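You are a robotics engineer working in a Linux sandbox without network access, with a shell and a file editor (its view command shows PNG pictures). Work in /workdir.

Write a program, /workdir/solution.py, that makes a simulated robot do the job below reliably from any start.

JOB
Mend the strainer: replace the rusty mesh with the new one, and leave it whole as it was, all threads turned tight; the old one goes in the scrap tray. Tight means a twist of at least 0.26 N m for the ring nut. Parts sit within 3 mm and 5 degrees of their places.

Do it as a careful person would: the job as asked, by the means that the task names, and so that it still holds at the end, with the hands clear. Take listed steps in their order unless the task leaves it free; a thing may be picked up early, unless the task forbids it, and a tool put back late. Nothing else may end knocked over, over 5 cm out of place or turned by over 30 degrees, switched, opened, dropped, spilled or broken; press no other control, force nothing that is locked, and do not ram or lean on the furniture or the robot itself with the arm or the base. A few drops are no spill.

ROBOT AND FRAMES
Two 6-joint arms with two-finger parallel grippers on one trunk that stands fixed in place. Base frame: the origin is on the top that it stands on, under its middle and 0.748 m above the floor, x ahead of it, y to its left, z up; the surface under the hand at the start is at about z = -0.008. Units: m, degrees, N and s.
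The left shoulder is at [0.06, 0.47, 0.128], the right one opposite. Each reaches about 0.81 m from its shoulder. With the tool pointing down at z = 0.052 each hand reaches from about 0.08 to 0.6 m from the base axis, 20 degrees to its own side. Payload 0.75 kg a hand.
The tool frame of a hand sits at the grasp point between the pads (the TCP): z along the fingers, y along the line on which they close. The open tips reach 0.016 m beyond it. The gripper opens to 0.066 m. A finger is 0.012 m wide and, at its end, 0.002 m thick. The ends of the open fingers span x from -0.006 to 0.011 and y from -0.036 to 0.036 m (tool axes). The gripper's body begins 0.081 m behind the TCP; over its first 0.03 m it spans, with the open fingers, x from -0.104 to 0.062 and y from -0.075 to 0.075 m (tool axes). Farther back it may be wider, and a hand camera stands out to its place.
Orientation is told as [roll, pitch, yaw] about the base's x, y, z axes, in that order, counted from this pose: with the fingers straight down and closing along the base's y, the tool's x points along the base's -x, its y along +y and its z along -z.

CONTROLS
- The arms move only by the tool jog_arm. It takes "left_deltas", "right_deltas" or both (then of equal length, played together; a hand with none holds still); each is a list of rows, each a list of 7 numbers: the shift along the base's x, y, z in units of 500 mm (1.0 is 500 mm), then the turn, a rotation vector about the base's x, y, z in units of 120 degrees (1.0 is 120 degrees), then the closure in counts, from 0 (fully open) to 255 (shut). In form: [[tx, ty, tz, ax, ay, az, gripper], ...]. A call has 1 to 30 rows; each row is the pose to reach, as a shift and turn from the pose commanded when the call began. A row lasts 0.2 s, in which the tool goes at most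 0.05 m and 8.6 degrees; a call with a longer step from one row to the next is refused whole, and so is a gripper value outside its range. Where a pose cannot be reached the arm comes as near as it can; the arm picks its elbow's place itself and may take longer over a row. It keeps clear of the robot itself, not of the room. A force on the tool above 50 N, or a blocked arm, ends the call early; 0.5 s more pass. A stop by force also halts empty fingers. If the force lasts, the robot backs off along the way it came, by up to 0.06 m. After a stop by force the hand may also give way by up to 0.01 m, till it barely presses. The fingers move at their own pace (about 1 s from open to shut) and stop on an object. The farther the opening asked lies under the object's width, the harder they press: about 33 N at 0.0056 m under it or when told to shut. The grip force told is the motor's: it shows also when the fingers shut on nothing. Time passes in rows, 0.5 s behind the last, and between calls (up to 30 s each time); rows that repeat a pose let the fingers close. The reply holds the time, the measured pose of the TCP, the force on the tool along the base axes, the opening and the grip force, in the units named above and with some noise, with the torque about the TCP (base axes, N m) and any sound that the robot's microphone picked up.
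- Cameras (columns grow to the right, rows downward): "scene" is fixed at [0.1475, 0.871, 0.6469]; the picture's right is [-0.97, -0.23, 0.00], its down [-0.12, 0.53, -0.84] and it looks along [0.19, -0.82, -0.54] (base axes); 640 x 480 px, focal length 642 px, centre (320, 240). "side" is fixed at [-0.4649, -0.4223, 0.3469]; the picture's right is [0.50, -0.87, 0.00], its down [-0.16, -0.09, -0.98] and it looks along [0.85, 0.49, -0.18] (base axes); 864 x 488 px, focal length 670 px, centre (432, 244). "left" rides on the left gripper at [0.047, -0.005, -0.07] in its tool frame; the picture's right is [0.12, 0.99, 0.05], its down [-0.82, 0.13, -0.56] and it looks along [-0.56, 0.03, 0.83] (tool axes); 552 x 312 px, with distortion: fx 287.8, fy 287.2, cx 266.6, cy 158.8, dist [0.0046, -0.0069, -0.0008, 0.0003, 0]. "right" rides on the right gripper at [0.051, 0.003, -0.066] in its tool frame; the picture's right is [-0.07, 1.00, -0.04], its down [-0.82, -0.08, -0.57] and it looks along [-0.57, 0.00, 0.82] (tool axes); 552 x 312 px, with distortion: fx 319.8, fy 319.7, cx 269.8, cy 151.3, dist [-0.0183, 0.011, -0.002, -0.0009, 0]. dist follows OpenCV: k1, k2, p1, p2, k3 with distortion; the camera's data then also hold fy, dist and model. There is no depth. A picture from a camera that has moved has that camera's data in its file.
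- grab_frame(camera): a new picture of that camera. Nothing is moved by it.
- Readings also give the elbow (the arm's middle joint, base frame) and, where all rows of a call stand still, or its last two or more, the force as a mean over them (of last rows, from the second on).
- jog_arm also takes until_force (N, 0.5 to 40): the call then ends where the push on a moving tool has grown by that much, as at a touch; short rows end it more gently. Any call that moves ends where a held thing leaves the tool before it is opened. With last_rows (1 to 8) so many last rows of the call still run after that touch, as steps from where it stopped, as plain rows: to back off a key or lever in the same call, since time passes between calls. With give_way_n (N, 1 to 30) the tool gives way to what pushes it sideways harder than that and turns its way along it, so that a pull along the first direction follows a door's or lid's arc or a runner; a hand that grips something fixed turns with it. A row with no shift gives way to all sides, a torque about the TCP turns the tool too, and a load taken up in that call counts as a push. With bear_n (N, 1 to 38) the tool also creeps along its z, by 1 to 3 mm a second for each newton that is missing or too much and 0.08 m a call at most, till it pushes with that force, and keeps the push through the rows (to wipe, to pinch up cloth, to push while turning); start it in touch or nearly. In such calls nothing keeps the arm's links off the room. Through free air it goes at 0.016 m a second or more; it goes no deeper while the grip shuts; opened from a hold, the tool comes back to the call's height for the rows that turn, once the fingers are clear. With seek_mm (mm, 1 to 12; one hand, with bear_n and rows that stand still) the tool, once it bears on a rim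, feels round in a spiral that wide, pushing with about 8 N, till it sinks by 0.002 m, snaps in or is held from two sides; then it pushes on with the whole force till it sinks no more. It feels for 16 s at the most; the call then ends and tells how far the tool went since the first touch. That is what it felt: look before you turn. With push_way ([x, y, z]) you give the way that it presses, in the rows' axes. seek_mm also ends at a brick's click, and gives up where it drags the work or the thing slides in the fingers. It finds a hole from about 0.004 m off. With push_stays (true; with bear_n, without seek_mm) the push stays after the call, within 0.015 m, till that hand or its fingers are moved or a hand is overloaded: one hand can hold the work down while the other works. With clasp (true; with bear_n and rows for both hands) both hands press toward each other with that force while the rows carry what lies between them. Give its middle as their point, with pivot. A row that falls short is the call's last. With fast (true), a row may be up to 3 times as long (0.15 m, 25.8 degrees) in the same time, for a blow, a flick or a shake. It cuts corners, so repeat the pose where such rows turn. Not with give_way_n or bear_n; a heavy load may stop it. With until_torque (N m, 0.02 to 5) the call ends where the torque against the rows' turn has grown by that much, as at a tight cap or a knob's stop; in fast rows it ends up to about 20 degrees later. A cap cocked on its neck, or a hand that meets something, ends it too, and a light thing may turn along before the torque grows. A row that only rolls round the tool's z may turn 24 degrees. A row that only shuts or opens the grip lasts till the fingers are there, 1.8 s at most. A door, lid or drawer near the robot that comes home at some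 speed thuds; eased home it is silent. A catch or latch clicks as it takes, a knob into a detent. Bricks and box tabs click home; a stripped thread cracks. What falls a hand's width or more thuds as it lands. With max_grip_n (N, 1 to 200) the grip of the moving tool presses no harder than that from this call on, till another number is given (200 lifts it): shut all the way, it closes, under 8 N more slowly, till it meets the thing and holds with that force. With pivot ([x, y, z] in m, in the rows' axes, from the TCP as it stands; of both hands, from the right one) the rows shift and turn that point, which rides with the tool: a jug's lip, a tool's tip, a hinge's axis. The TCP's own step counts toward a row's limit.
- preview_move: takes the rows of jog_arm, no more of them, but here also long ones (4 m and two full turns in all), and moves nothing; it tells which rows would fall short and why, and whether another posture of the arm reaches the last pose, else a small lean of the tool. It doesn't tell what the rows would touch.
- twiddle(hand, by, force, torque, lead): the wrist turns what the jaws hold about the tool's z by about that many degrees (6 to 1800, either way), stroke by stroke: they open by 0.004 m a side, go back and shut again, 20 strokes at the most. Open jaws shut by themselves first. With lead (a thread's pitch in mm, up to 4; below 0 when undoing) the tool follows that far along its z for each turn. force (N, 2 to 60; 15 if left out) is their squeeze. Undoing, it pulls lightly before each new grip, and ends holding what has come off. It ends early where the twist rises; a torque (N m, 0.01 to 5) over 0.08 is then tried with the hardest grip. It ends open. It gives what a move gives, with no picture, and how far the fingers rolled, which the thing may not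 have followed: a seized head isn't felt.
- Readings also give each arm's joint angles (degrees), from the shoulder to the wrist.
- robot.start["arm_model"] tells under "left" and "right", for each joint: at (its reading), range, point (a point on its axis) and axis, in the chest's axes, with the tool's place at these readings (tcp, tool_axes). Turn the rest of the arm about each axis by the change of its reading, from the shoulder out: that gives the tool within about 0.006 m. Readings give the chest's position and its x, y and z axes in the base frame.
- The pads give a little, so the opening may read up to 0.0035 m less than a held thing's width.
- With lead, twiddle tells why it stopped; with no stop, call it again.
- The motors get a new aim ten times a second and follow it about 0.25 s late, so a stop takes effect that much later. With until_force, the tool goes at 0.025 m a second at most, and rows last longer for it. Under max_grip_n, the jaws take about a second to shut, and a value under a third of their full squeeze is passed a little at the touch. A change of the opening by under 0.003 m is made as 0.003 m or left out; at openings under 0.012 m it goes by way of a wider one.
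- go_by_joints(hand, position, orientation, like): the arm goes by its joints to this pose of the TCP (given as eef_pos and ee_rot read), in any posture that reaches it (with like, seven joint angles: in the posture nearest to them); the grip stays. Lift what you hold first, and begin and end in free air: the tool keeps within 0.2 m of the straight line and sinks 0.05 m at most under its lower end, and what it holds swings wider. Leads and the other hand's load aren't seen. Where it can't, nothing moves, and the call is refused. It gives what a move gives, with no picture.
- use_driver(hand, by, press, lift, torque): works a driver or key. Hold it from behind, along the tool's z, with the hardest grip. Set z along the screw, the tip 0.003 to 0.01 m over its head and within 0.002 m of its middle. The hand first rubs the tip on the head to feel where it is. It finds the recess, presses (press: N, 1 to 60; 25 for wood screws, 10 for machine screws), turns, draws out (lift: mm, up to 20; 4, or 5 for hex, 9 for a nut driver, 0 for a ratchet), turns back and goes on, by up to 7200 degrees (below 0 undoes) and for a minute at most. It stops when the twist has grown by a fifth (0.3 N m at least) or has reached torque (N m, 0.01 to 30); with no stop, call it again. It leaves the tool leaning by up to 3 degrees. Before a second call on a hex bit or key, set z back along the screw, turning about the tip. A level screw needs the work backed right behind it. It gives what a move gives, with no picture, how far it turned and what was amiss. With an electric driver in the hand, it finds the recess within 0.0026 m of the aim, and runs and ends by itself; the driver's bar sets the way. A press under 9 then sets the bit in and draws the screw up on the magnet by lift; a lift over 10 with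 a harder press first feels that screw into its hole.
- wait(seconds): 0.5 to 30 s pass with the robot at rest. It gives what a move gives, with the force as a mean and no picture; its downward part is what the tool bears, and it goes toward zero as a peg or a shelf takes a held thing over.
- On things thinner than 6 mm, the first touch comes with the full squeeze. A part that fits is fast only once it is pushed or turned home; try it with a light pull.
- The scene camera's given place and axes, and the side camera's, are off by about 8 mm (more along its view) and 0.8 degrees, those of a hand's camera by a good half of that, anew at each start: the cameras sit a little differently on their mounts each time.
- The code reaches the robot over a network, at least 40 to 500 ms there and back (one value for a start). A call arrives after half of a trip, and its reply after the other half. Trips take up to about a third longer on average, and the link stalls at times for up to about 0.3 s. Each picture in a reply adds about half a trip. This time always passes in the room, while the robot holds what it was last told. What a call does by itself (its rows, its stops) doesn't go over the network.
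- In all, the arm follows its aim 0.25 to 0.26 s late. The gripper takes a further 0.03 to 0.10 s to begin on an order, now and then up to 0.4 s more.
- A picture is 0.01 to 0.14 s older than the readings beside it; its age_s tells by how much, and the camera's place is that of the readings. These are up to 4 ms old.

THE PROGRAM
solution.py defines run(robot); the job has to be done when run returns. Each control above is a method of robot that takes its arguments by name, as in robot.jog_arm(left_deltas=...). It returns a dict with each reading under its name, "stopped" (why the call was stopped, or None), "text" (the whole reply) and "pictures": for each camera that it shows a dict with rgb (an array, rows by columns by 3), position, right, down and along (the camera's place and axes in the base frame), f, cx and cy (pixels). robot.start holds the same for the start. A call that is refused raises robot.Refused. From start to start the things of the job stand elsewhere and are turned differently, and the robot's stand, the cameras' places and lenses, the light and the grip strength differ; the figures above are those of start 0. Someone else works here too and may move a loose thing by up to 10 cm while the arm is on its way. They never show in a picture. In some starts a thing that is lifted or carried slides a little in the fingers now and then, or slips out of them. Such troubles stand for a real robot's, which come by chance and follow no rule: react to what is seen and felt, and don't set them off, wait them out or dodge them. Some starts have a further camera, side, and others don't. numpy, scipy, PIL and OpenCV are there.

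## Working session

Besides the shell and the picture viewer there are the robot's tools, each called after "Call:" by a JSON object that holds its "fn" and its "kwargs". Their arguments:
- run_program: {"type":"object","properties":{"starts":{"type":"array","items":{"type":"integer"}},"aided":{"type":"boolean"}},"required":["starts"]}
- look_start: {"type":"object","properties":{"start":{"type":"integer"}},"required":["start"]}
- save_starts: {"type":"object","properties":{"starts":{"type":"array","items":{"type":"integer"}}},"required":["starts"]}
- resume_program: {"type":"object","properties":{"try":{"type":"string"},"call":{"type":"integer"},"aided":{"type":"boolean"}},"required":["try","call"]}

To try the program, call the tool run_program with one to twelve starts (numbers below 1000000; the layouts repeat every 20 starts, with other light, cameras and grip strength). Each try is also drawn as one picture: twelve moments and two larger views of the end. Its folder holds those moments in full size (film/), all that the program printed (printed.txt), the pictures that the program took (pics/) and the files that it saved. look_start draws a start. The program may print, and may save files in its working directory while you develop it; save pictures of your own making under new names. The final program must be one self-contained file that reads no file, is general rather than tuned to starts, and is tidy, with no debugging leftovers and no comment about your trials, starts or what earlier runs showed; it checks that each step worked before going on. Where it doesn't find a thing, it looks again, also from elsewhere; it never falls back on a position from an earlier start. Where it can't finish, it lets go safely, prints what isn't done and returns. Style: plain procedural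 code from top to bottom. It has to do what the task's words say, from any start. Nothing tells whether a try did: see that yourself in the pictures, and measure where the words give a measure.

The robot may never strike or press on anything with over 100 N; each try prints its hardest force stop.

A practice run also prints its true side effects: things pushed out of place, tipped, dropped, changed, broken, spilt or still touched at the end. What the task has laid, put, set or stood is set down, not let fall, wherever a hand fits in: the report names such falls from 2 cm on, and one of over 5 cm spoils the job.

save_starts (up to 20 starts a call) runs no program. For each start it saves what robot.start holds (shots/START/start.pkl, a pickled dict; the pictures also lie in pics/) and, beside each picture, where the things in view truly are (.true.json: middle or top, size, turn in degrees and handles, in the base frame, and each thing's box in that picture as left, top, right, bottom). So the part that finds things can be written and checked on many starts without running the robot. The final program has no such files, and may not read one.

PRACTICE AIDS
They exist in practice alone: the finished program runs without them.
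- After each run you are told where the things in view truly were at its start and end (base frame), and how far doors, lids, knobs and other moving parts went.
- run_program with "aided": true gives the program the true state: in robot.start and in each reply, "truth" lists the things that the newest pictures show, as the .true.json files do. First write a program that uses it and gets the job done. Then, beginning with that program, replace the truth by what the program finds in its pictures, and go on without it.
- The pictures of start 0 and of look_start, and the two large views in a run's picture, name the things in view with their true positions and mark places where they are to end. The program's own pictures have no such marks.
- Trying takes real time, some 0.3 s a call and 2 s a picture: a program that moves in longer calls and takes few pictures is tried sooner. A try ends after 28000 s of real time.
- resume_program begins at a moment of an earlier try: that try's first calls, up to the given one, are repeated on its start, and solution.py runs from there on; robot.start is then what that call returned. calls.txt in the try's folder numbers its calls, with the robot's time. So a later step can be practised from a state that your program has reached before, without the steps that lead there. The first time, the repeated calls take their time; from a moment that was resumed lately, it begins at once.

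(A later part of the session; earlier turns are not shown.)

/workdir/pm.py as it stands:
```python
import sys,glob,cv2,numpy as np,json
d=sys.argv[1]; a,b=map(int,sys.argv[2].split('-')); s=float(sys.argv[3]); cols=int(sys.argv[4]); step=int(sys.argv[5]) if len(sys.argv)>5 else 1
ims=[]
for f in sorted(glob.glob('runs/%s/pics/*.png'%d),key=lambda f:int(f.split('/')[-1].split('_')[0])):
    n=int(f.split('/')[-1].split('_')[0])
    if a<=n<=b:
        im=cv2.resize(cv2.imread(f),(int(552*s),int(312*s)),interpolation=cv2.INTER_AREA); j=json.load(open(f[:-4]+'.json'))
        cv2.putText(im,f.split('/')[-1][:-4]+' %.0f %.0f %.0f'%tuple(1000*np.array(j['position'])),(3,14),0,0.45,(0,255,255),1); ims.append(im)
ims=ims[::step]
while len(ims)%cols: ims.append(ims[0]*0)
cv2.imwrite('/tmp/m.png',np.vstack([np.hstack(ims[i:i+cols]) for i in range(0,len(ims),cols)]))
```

View /tmp/m.png

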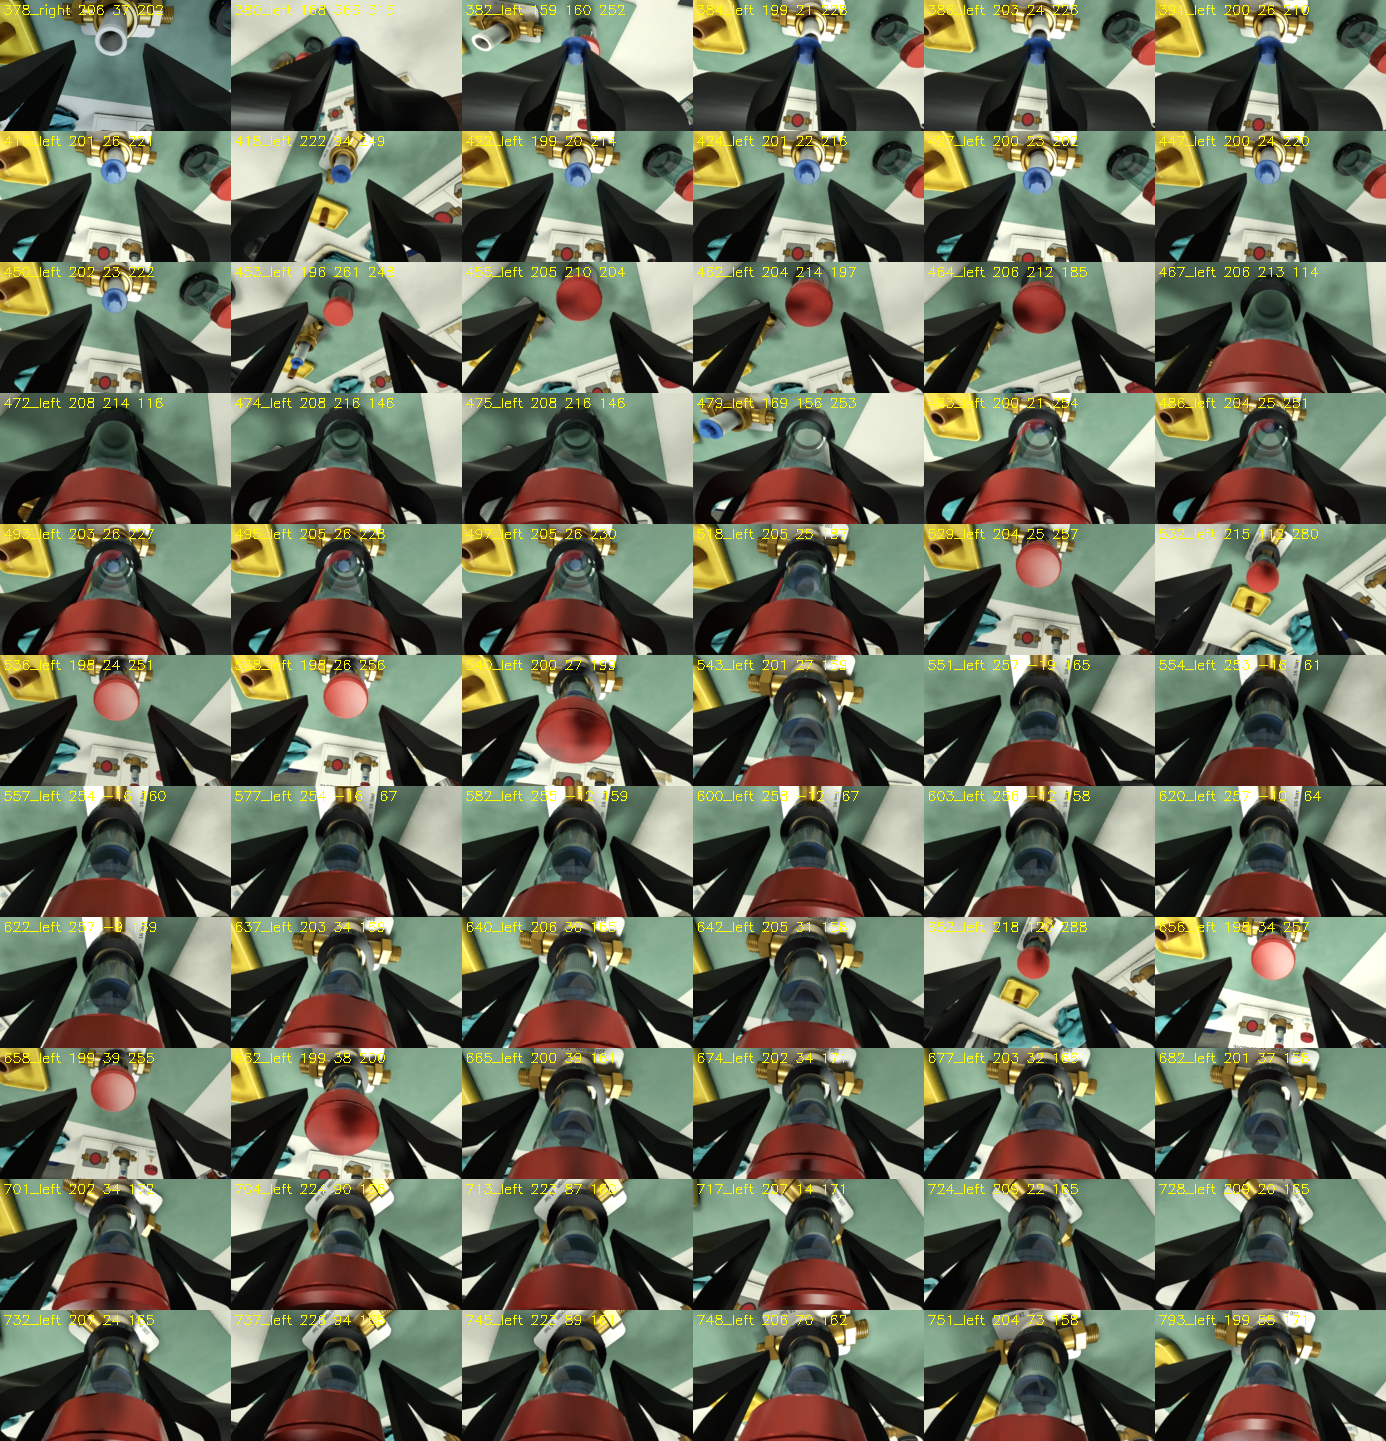

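```bash
cd /workdir && ls runs/073_start508/pics | grep png | sort -n | tr '\n' ' ' | sed 's/.png//g; s/_left/l/g; s/_right/r/g' ; python3 pm.py 073_start508 255-640 0.33 8
```

```text
000l 000r 000_scene 000_side 004l 006l 009l 013r 015r 018r 020r 024r 027r 030r 033r 038r 042r 045r 050r 052r 056r 068r 071r 108r 114r 131r 134r 153r 156r 173r 175r 197r 199r 201r 203r 207r 211r 213r 217r 221r 225r 227r 231r 252l 255l 256l 261l 273l 275l 280r 287l 288r 290r 293r 295r 297r 301r 306l 307r 309r 312r 318r 320r 322r 325r 328r 331r 336r 339r 345l 347l 349l 351l 355l 377r 379r 381r 384r 397r 406r 407l 415l 417l 426l 434l 440l 441r 446l 448l 450l 452l 456l 475r 478r 481r 486r 492r 494r 496r 497r 500r 507r 509r 511r 513r 515r 518r 521r 523r 527r 533r 536r 541r 555r 562r 563l 571l 580l 582l 587l 593l 594r 598l 600l 602l 604l 609l 624r 627r 631r 635r 638r 640r 642r 643r 647r 650r 662r 664r 667r 669r 673r 676r 682r 684r 687r 688r 691r 694r 696r 704r 712r 715r 730r 735l 738l 747l 753l 757l 761l 765l 766l 774l 776l 777l 781l 783l 785l 790l 791l 797l 826l 829l 832l 837l 839l 842l 869l 873r 875r 878r 881r 883r 885r 887r 888r 893r 897r 898r 910r 923r 925r 935r 938r 941r 943r 945r 949r 951r 961r 964r 982r 987r 1007r 1012r 1030r 1034r 1047r 1050r 1057r 1061r 1066r 1070r 1074r 1078r 1085r 1089r 1093r 1097r 1101r 1105r 1109r 1113r 1117r 1121r 1125r 1129r 1136r 1140r 1144r 1148r 1152r 1156r 1162r 1165r 1167r 1223r 
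```

View /tmp/m.png

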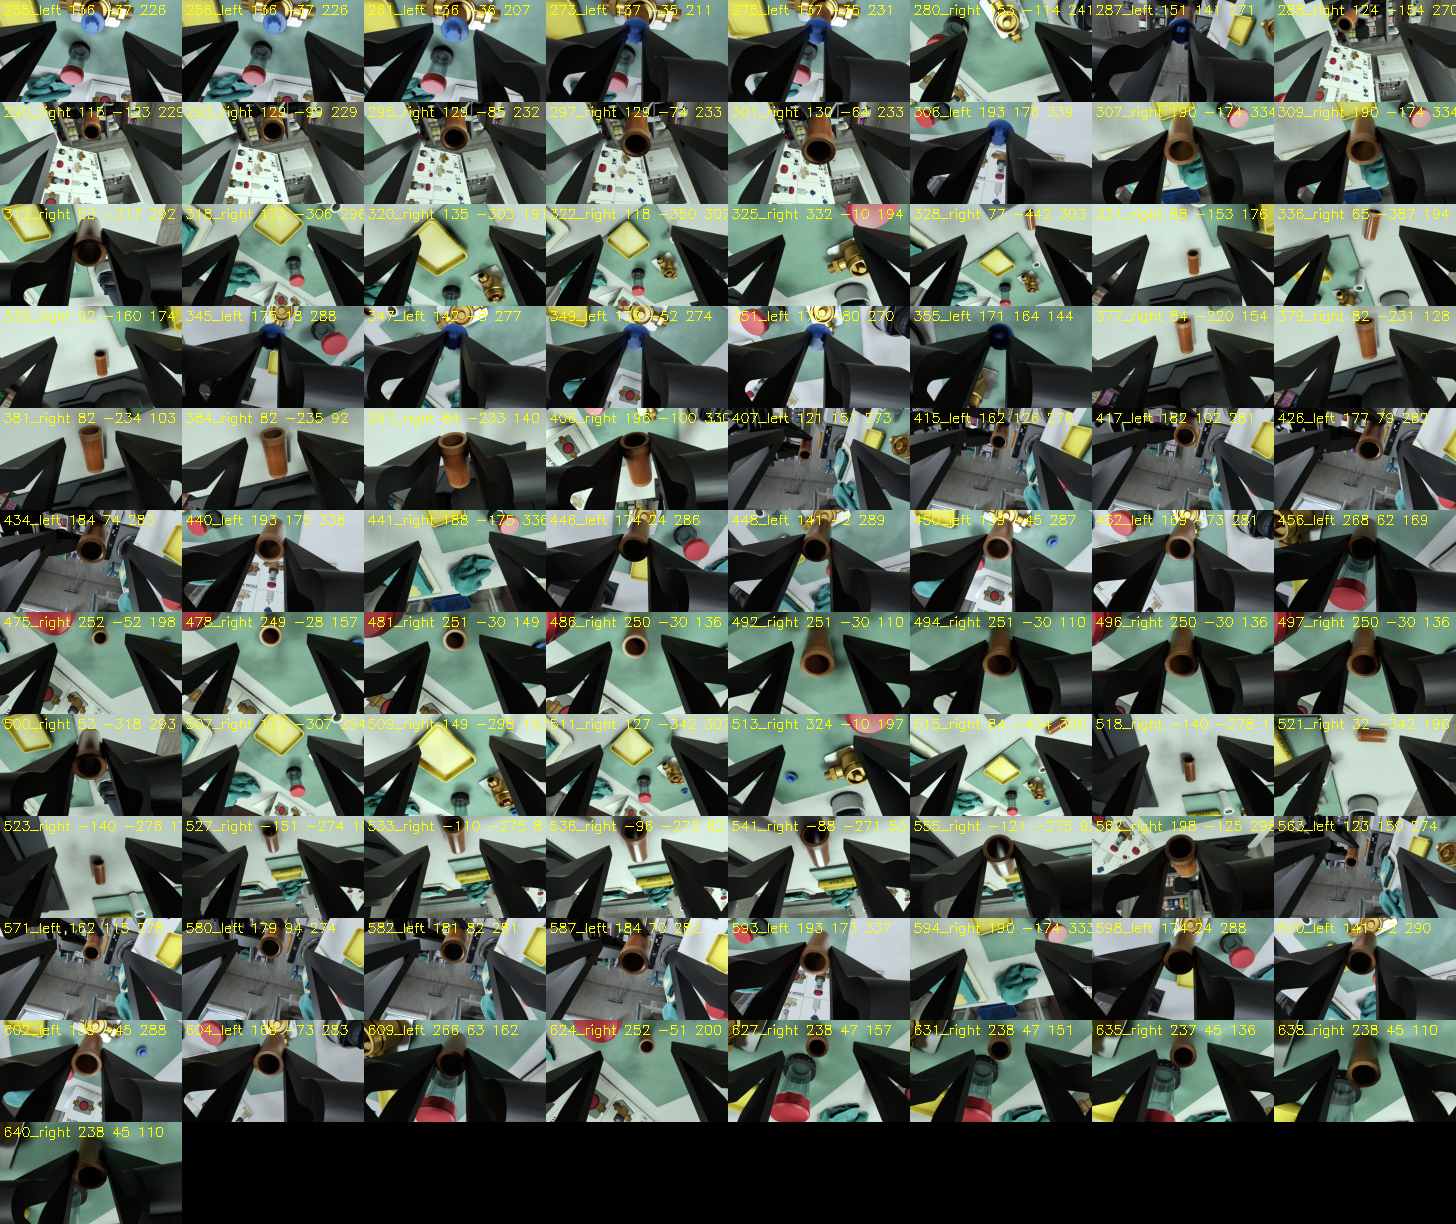

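```bash
cd /workdir && python3 - <<'E'
import cv2,numpy as np
d='runs/073_start508/pics/'
ims=[cv2.imread(d+f) for f in ['312_right.png','500_right.png','318_right.png','647_right.png','650_right.png','024_right.png']]
cv2.imwrite('/tmp/m.png',np.vstack([np.hstack(ims[:2]),np.hstack(ims[2:4]),np.hstack(ims[4:])]))
E
for n in 309 312 318 500 507 643 647 650 024 027 030 033; do echo $n $(cut -c1-170 runs/073_start508/pics/${n}_right.json); done; cat v3/a_motion.py
```

```text
309 {"position": [0.1896, -0.1737, 0.3343], "right": [0.0977, 0.9949, 0.0235], "down": [0.8048, -0.0929, 0.5863], "along": [0.5855, -0.0383, -0.8098], "f": 318.3, "cx": 275.9
312 {"position": [0.0534, -0.3172, 0.2919], "right": [-0.9995, -0.0275, 0.016], "down": [-0.0114, 0.7813, 0.6241], "along": [-0.0297, 0.6236, -0.7812], "f": 318.3, "cx": 275.
318 {"position": [0.1733, -0.3058, 0.296], "right": [-0.7856, 0.6185, 0.019], "down": [0.4941, 0.6086, 0.6209], "along": [0.3724, 0.4971, -0.7837], "f": 318.3, "cx": 275.9, "
500 {"position": [0.0534, -0.3185, 0.2934], "right": [-0.9996, -0.0211, 0.0174], "down": [-0.0055, 0.7791, 0.627], "along": [-0.0269, 0.6266, -0.7789], "f": 318.3, "cx": 275.
507 {"position": [0.1731, -0.3073, 0.2935], "right": [-0.7835, 0.6212, 0.0167], "down": [0.4929, 0.6049, 0.6254], "along": [0.3783, 0.4983, -0.7802], "f": 318.3, "cx": 275.9,
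643 {"position": [0.2383, 0.0466, 0.1332], "right": [0.6881, 0.7256, -0.0054], "down": [0.5928, -0.5579, 0.5807], "along": [0.4183, -0.4027, -0.8141], "f": 318.3, "cx": 275.9
647 {"position": [0.0537, -0.3202, 0.2944], "right": [-0.9996, -0.0185, 0.0202], "down": [-0.0018, 0.7808, 0.6248], "along": [-0.0273, 0.6245, -0.7806], "f": 318.3, "cx": 275
650 {"position": [0.2084, -0.2439, 0.1458], "right": [-0.7789, 0.6266, 0.0243], "down": [0.5112, 0.6119, 0.6036], "along": [0.3633, 0.4826, -0.7969], "f": 318.3, "cx": 275.9,
024 {"position": [0.0998, -0.2251, 0.3018], "right": [-0.9742, 0.2249, 0.0194], "down": [0.1914, 0.7774, 0.599], "along": [0.1197, 0.5873, -0.8005], "f": 318.3, "cx": 275.9,
027 {"position": [0.098, -0.2277, 0.3053], "right": [-0.9745, 0.2234, 0.019], "down": [0.1893, 0.7747, 0.6034], "along": [0.1201, 0.5916, -0.7973], "f": 318.3, "cx": 275.9, "
030 {"position": [0.0838, -0.3281, 0.3086], "right": [-0.9744, 0.224, 0.0185], "down": [0.1873, 0.7639, 0.6175], "along": [0.1242, 0.6052, -0.7864], "f": 318.3, "cx": 275.9,
033 {"position": [0.0918, -0.2387, 0.1985], "right": [-0.9764, 0.2152, 0.0172], "down": [0.1825, 0.7807, 0.5976], "along": [0.1152, 0.5867, -0.8015], "f": 318.3, "cx": 275.9,
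import itertools
import types

import cv2
import numpy as np
from scipy.optimize import least_squares
from scipy.spatial.transform import Rotation

# Lengths are in millimetres and angles in degrees throughout.
HANDS = ("left", "right")
OTHER, SIDE = {"left": "right", "right": "left"}, {"left": 1, "right": -1}
JOINTS = [0, 1, 3, 4, 5, 6]
DOWN = np.diag([-1.0, 1.0, -1.0])
UP = np.array([0.0, 0.0, 1.0])
WRIST_REACH = 597.0
WIDE = 66.0

# A joint's aim leads its reading by its sag, and by its friction in the way that it runs.
SAG = np.array([0, -1.2, -0.46, 0, 0, 0])
FRICTION = np.array([0.12, 1.05, 0.32, 0.05, 0.13, 0.12])
STIFFNESS = np.array([750, 4600, 4000, 180, 650, 180])  # N mm for each degree of lead

S = types.SimpleNamespace()


class Trouble(Exception):
    """A step went wrong."""


# ---------------------------------------------------------------- geometry

def turn(vector):
    return Rotation.from_rotvec(vector, degrees=True).as_matrix()


def turn_of(matrix):
    return Rotation.from_matrix(matrix).as_rotvec(degrees=True)


def about_z(angle):
    return turn([0, 0, angle])


def norm(vector):
    return float(np.linalg.norm(vector))


def wrap(angle, period=360):
    return (angle + period / 2) % period - period / 2


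def bearing(vector):
    return float(np.degrees(np.arctan2(vector[1], vector[0])))


def spots_round(middle, circles, first=0.0):
    """Places on level circles (radius, count), each from this bearing on."""
    return [middle + radius * about_z(first + 360 * index / count)[:, 0] for radius, count in circles for index in range(count)]


def turn_onto(a, b):
    """The shortest turn that takes one direction to another."""
    axis = np.cross(a, b)
    return turn(axis * np.degrees(np.arctan2(norm(axis), a @ b)) / max(norm(axis), 1e-9))


def posture(yaw, tilt=0.0):
    """Tool axes: fingers down, tilted forward toward the yaw, with the camera behind them."""
    return about_z(yaw) @ turn([0, -tilt, 0]) @ DOWN


def yaw_of(R):
    return bearing(R[:, 1]) - 90


# ---------------------------------------------------------------- arm model

def arm_model(start, hand):
    data = start["arm_model"][hand]
    chest = np.array(start["chest position"])
    axes = np.array(data["axis"])[JOINTS]
    return types.SimpleNamespace(
        at=np.array(data["at"])[JOINTS],
        points=(np.array(data["point"])[JOINTS] + chest) * 1000,
        axes=axes / np.linalg.norm(axes, axis=1)[:, None],
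        tcp=(np.array(data["tcp"]) + chest) * 1000,
        tool=Rotation.from_matrix(np.array(data["tool_axes"]).T).as_matrix())


def forward(hand, angles):
    """Tool place, tool axes and Jacobian (per radian) at these joint angles."""
    arm = S.arm[hand]
    R, t, axes, points = np.eye(3), np.zeros(3), [], []
    for axis, point, step in zip(arm.axes, arm.points, turn(arm.axes * (angles - arm.at)[:, None])):
        axes.append(R @ axis)
        points.append(R @ point + t)
        t, R = t + R @ (point - step @ point), R @ step
    p = R @ arm.tcp + t
    return p, R @ arm.tool, np.hstack([np.cross(axes, p - np.array(points)), axes]).T


def inverse(hand, p, R, angles):
    angles = np.array(angles, float)
    weight = np.array([1, 1, 1, 1000, 1000, 1000.0])
    for _ in range(40):
        p0, R0, J = forward(hand, angles)
        error = np.r_[p - p0, np.radians(turn_of(R @ R0.T))] * weight
        if np.abs(error).max() < 0.005:
            break
        J = J * weight[:, None]
        step = np.degrees(np.linalg.solve(J.T @ J + np.eye(6), J.T @ error))
        angles += step * min(1, 15 / max(np.abs(step).max(), 1e-9))
    return angles


def shoulder(hand):
    return S.arm[hand].points[1]


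def outward(hand, p):
    return bearing(p - shoulder(hand))


def stretch(hand, p, R=DOWN):
    """Distance from the shoulder to the wrist with the tool at this pose."""
    arm = S.arm[hand]
    length = (arm.tcp - arm.points[4]) @ arm.tool[:, 2]
    return norm(p - length * R[:, 2] - shoulder(hand))


# ---------------------------------------------------------------- readings

def read_pose(hand):
    angles = S.reply[hand + "_ee_rot"]
    return np.array(S.reply[hand + "_eef_pos"]) * 1000, Rotation.from_euler("xyz", angles, degrees=True).as_matrix() @ DOWN


def read_joints(hand):
    return inverse(hand, *read_pose(hand), np.array(S.reply[hand + "_joint angles"])[JOINTS])


def place(hand):
    return read_pose(hand)[0]


def opening(hand):
    return S.reply[hand + "_width"] * 1000


def support(hand):
    """Upward force on the tool."""
    return S.reply[hand + "_contact_force"][2]


def twist(hand):
    """Torque about the tool's axis, anticlockwise seen from above."""
    return -read_pose(hand)[1][:, 2] @ S.reply[hand + "_ft_torque"]


def wrist(hand):
    """How far the wrist is rolled from its middle, anticlockwise seen from above."""
    angles = read_joints(hand)
    return angles[5] * np.sign(forward(hand, angles)[2][5, 5])


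def lean(hand, p):
    """How the hand truly leans from its reading; that swings with the arm."""
    swing = about_z(outward(hand, p))
    return swing @ S.lean[hand] @ swing.T


def as_true(hand, p, R):
    return lean(hand, p) @ R @ about_z(S.skew[hand])


def as_read(hand, p, R):
    return lean(hand, p).T @ R @ about_z(-S.skew[hand])


def tool_axes(hand):
    return as_true(hand, *read_pose(hand))


# ---------------------------------------------------------------- moving

def fell_short():
    return "out of reach" in S.reply["text"]


def lead(hand):
    angles = read_joints(hand)
    return inverse(hand, *S.aim[hand], angles) - angles


def play(hand, poses):
    """Aim the hand at these poses, one row each, and note how much of each joint's friction is taken up."""
    angles, extra = read_joints(hand), lead(hand)
    for first in range(0, len(poses), 30):
        p0, R0 = S.aim[hand]
        part = poses[first:first + 30]
        rows = [[*((p - p0) / 500).tolist(), *(turn_of(R @ R0.T) / 120).tolist(), S.closure[hand]] for p, R in part]
        S.reply = S.robot.jog_arm(**{hand + "_deltas": rows})
        S.aim[hand] = part[-1]
        if S.reply["stopped"]:
            S.aim[hand] = forward(hand, read_joints(hand) + 0.3 * SAG)[:2]
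            raise Trouble("the %s arm was stopped: %s" % (hand, S.reply["stopped"]))
        if fell_short():
            S.aim[hand] = forward(hand, read_joints(hand) + SAG + S.strain[hand])[:2]
            return
    moved = read_joints(hand) - angles
    strained = np.clip(S.strain[hand] + lead(hand) - extra, -FRICTION, FRICTION)
    S.strain[hand] = np.where(np.abs(moved) > np.maximum(0.07, FRICTION / 4), np.sign(moved) * FRICTION, strained)


def glide(hand, p, R, step=30.0):
    """Go straight to a pose (R: true axes), giving each joint the lead that it needs."""
    p = np.array(p, float)
    R = as_read(hand, p, R)
    if stretch(hand, p, R) > WRIST_REACH:
        raise Trouble("a pose is out of reach")
    p0, R0 = read_pose(hand)
    swing = turn_of(R @ R0.T)
    count = int(max(1, np.ceil(norm(p - p0) / step), np.ceil(norm(swing) / 6)))
    mark = angles = read_joints(hand)
    strain, aims = S.strain[hand], []
    for part in np.arange(1, count + 1) / count:
        before, angles = angles, inverse(hand, p0 + part * (p - p0), turn(part * swing) @ R0, angles)
        runs = np.abs(angles - mark) > 0.12
        strain, mark = np.where(runs, np.sign(angles - mark) * FRICTION, strain), np.where(runs, angles, mark)
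        aims += [angles + SAG + strain] if aims else [before + SAG + strain, angles + SAG + strain]
    poses = [S.aim[hand]]
    for aim in aims:
        (pa, Ra), (pb, Rb, _) = poses[-1], forward(hand, aim)
        swing = turn_of(Rb @ Ra.T)
        count = int(max(1, np.ceil(norm(pb - pa) / 48), np.ceil(norm(swing) / 8.3)))
        poses += [(pa + part * (pb - pa), turn(part * swing) @ Ra) for part in np.arange(1, count + 1) / count]
    play(hand, poses[1:] + poses[-1:])
    S.strain[hand] = strain
    S.aim[hand] = forward(hand, read_joints(hand) + 0.88 * lead(hand) + 0.12 * (SAG + strain))[:2]


def tip(hand):
    """The point that has to be placed, in the tool's axes."""
    return S.held[hand].origin if S.held[hand] else np.zeros(3)


def miss(hand, p, R):
    return place(hand) - p + (tool_axes(hand) - R) @ tip(hand)


def creep(hand, p, R):
    """One short step toward a pose; rather than reverse the sticky shoulder, the tool pitches a little."""
    angles = read_joints(hand)
    step = inverse(hand, p, as_read(hand, p, R), angles) - angles
    _, axes, J = forward(hand, angles)
    pitch = np.linalg.pinv(J) @ np.r_[np.cross(axes @ tip(hand), J[3:, 1]), J[3:, 1]]
    if abs(step[1]) < 0.6 * abs(pitch[1]) and np.sign(step[1]) * S.strain[hand][1] < FRICTION[1] / 2:
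        step -= pitch * step[1] / pitch[1]
    uptake = np.where(np.abs(step) > 0.05, np.sign(step) * FRICTION - S.strain[hand], 0)
    play(hand, [forward(hand, angles + lead(hand) + step + uptake)[:2]] * 2)


def settle(hand, p, R, across=0.7, height=1.5):
    """Move until the reading is at the pose."""
    for _ in range(7):
        off, askew = miss(hand, p, R), norm(turn_of(tool_axes(hand) @ R.T))
        if norm(off[:2]) < across and abs(off[2]) < height and askew < 1:
            return
        if norm(off) > 8 or askew > 2.5 or abs(support(hand)) > 6:
            glide(hand, p, R, 10)
        else:
            creep(hand, p, R)


def nudge(hand, rise=0.0, rows=2):
    """Raise or lower the aim, whatever the tool meets."""
    p, R = S.aim[hand]
    play(hand, [(p + rise * UP, R)] * rows)


def feel(hand, p, R, force, step=2.0):
    """Creep straight down to a place; tells whether this force held the tool up before it."""
    for _ in range(int((place(hand)[2] - p[2]) / step + force + 8)):
        height = place(hand)[2]
        if support(hand) > 5:
            nudge(hand, -max(1.5, (force - support(hand)) / 4))
        else:
            creep(hand, np.r_[p[:2], max(height - step, p[2] - 2)], R)
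        if place(hand)[2] < p[2]:
            return False
        if support(hand) > force + 8 * max(0, height - place(hand)[2] - 0.6):
            return True
    return support(hand) > 5


def ease(hand):
    """Stop pushing or pulling."""
    for _ in range(5):
        if abs(support(hand) - 1) > 3.5:
            nudge(hand, (support(hand) - 1) / 2.5)


def grip(hand, width):
    """Set the opening and read it; that reading, not a stop for a lost hold, tells what the fingers have met."""
    S.closure[hand] = int(round(255 * (1 - width / WIDE)))
    try:
        nudge(hand)
    except Trouble as trouble:
        if "left the tool" not in str(trouble):
            raise
        rest(hand)
    return opening(hand)


def rest(hand):
    """Aim the joints at where they are, so that the tool neither pushes nor creeps on."""
    play(hand, [forward(hand, read_joints(hand) + SAG)[:2]])
    S.strain[hand] = np.zeros(6)


def roll(hand, angle, step=20.0, rise=0.0, press=0.0):
    """Turn the wrist alone, anticlockwise seen from above; first press straight down so many newtons harder."""
    angles = read_joints(hand)
    J = forward(hand, angles)[2]
    start = angles + lead(hand) - press * J[2] / STIFFNESS
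    change = np.degrees(np.linalg.pinv(J)[:, 2] * rise)
    change[5] += angle * np.sign(J[5, 5])
    parts = np.linspace(0, 1, 1 + int(max(1, np.ceil(abs(angle) / step))))
    play(hand, [forward(hand, start + part * change)[:2] for part in parts])
```

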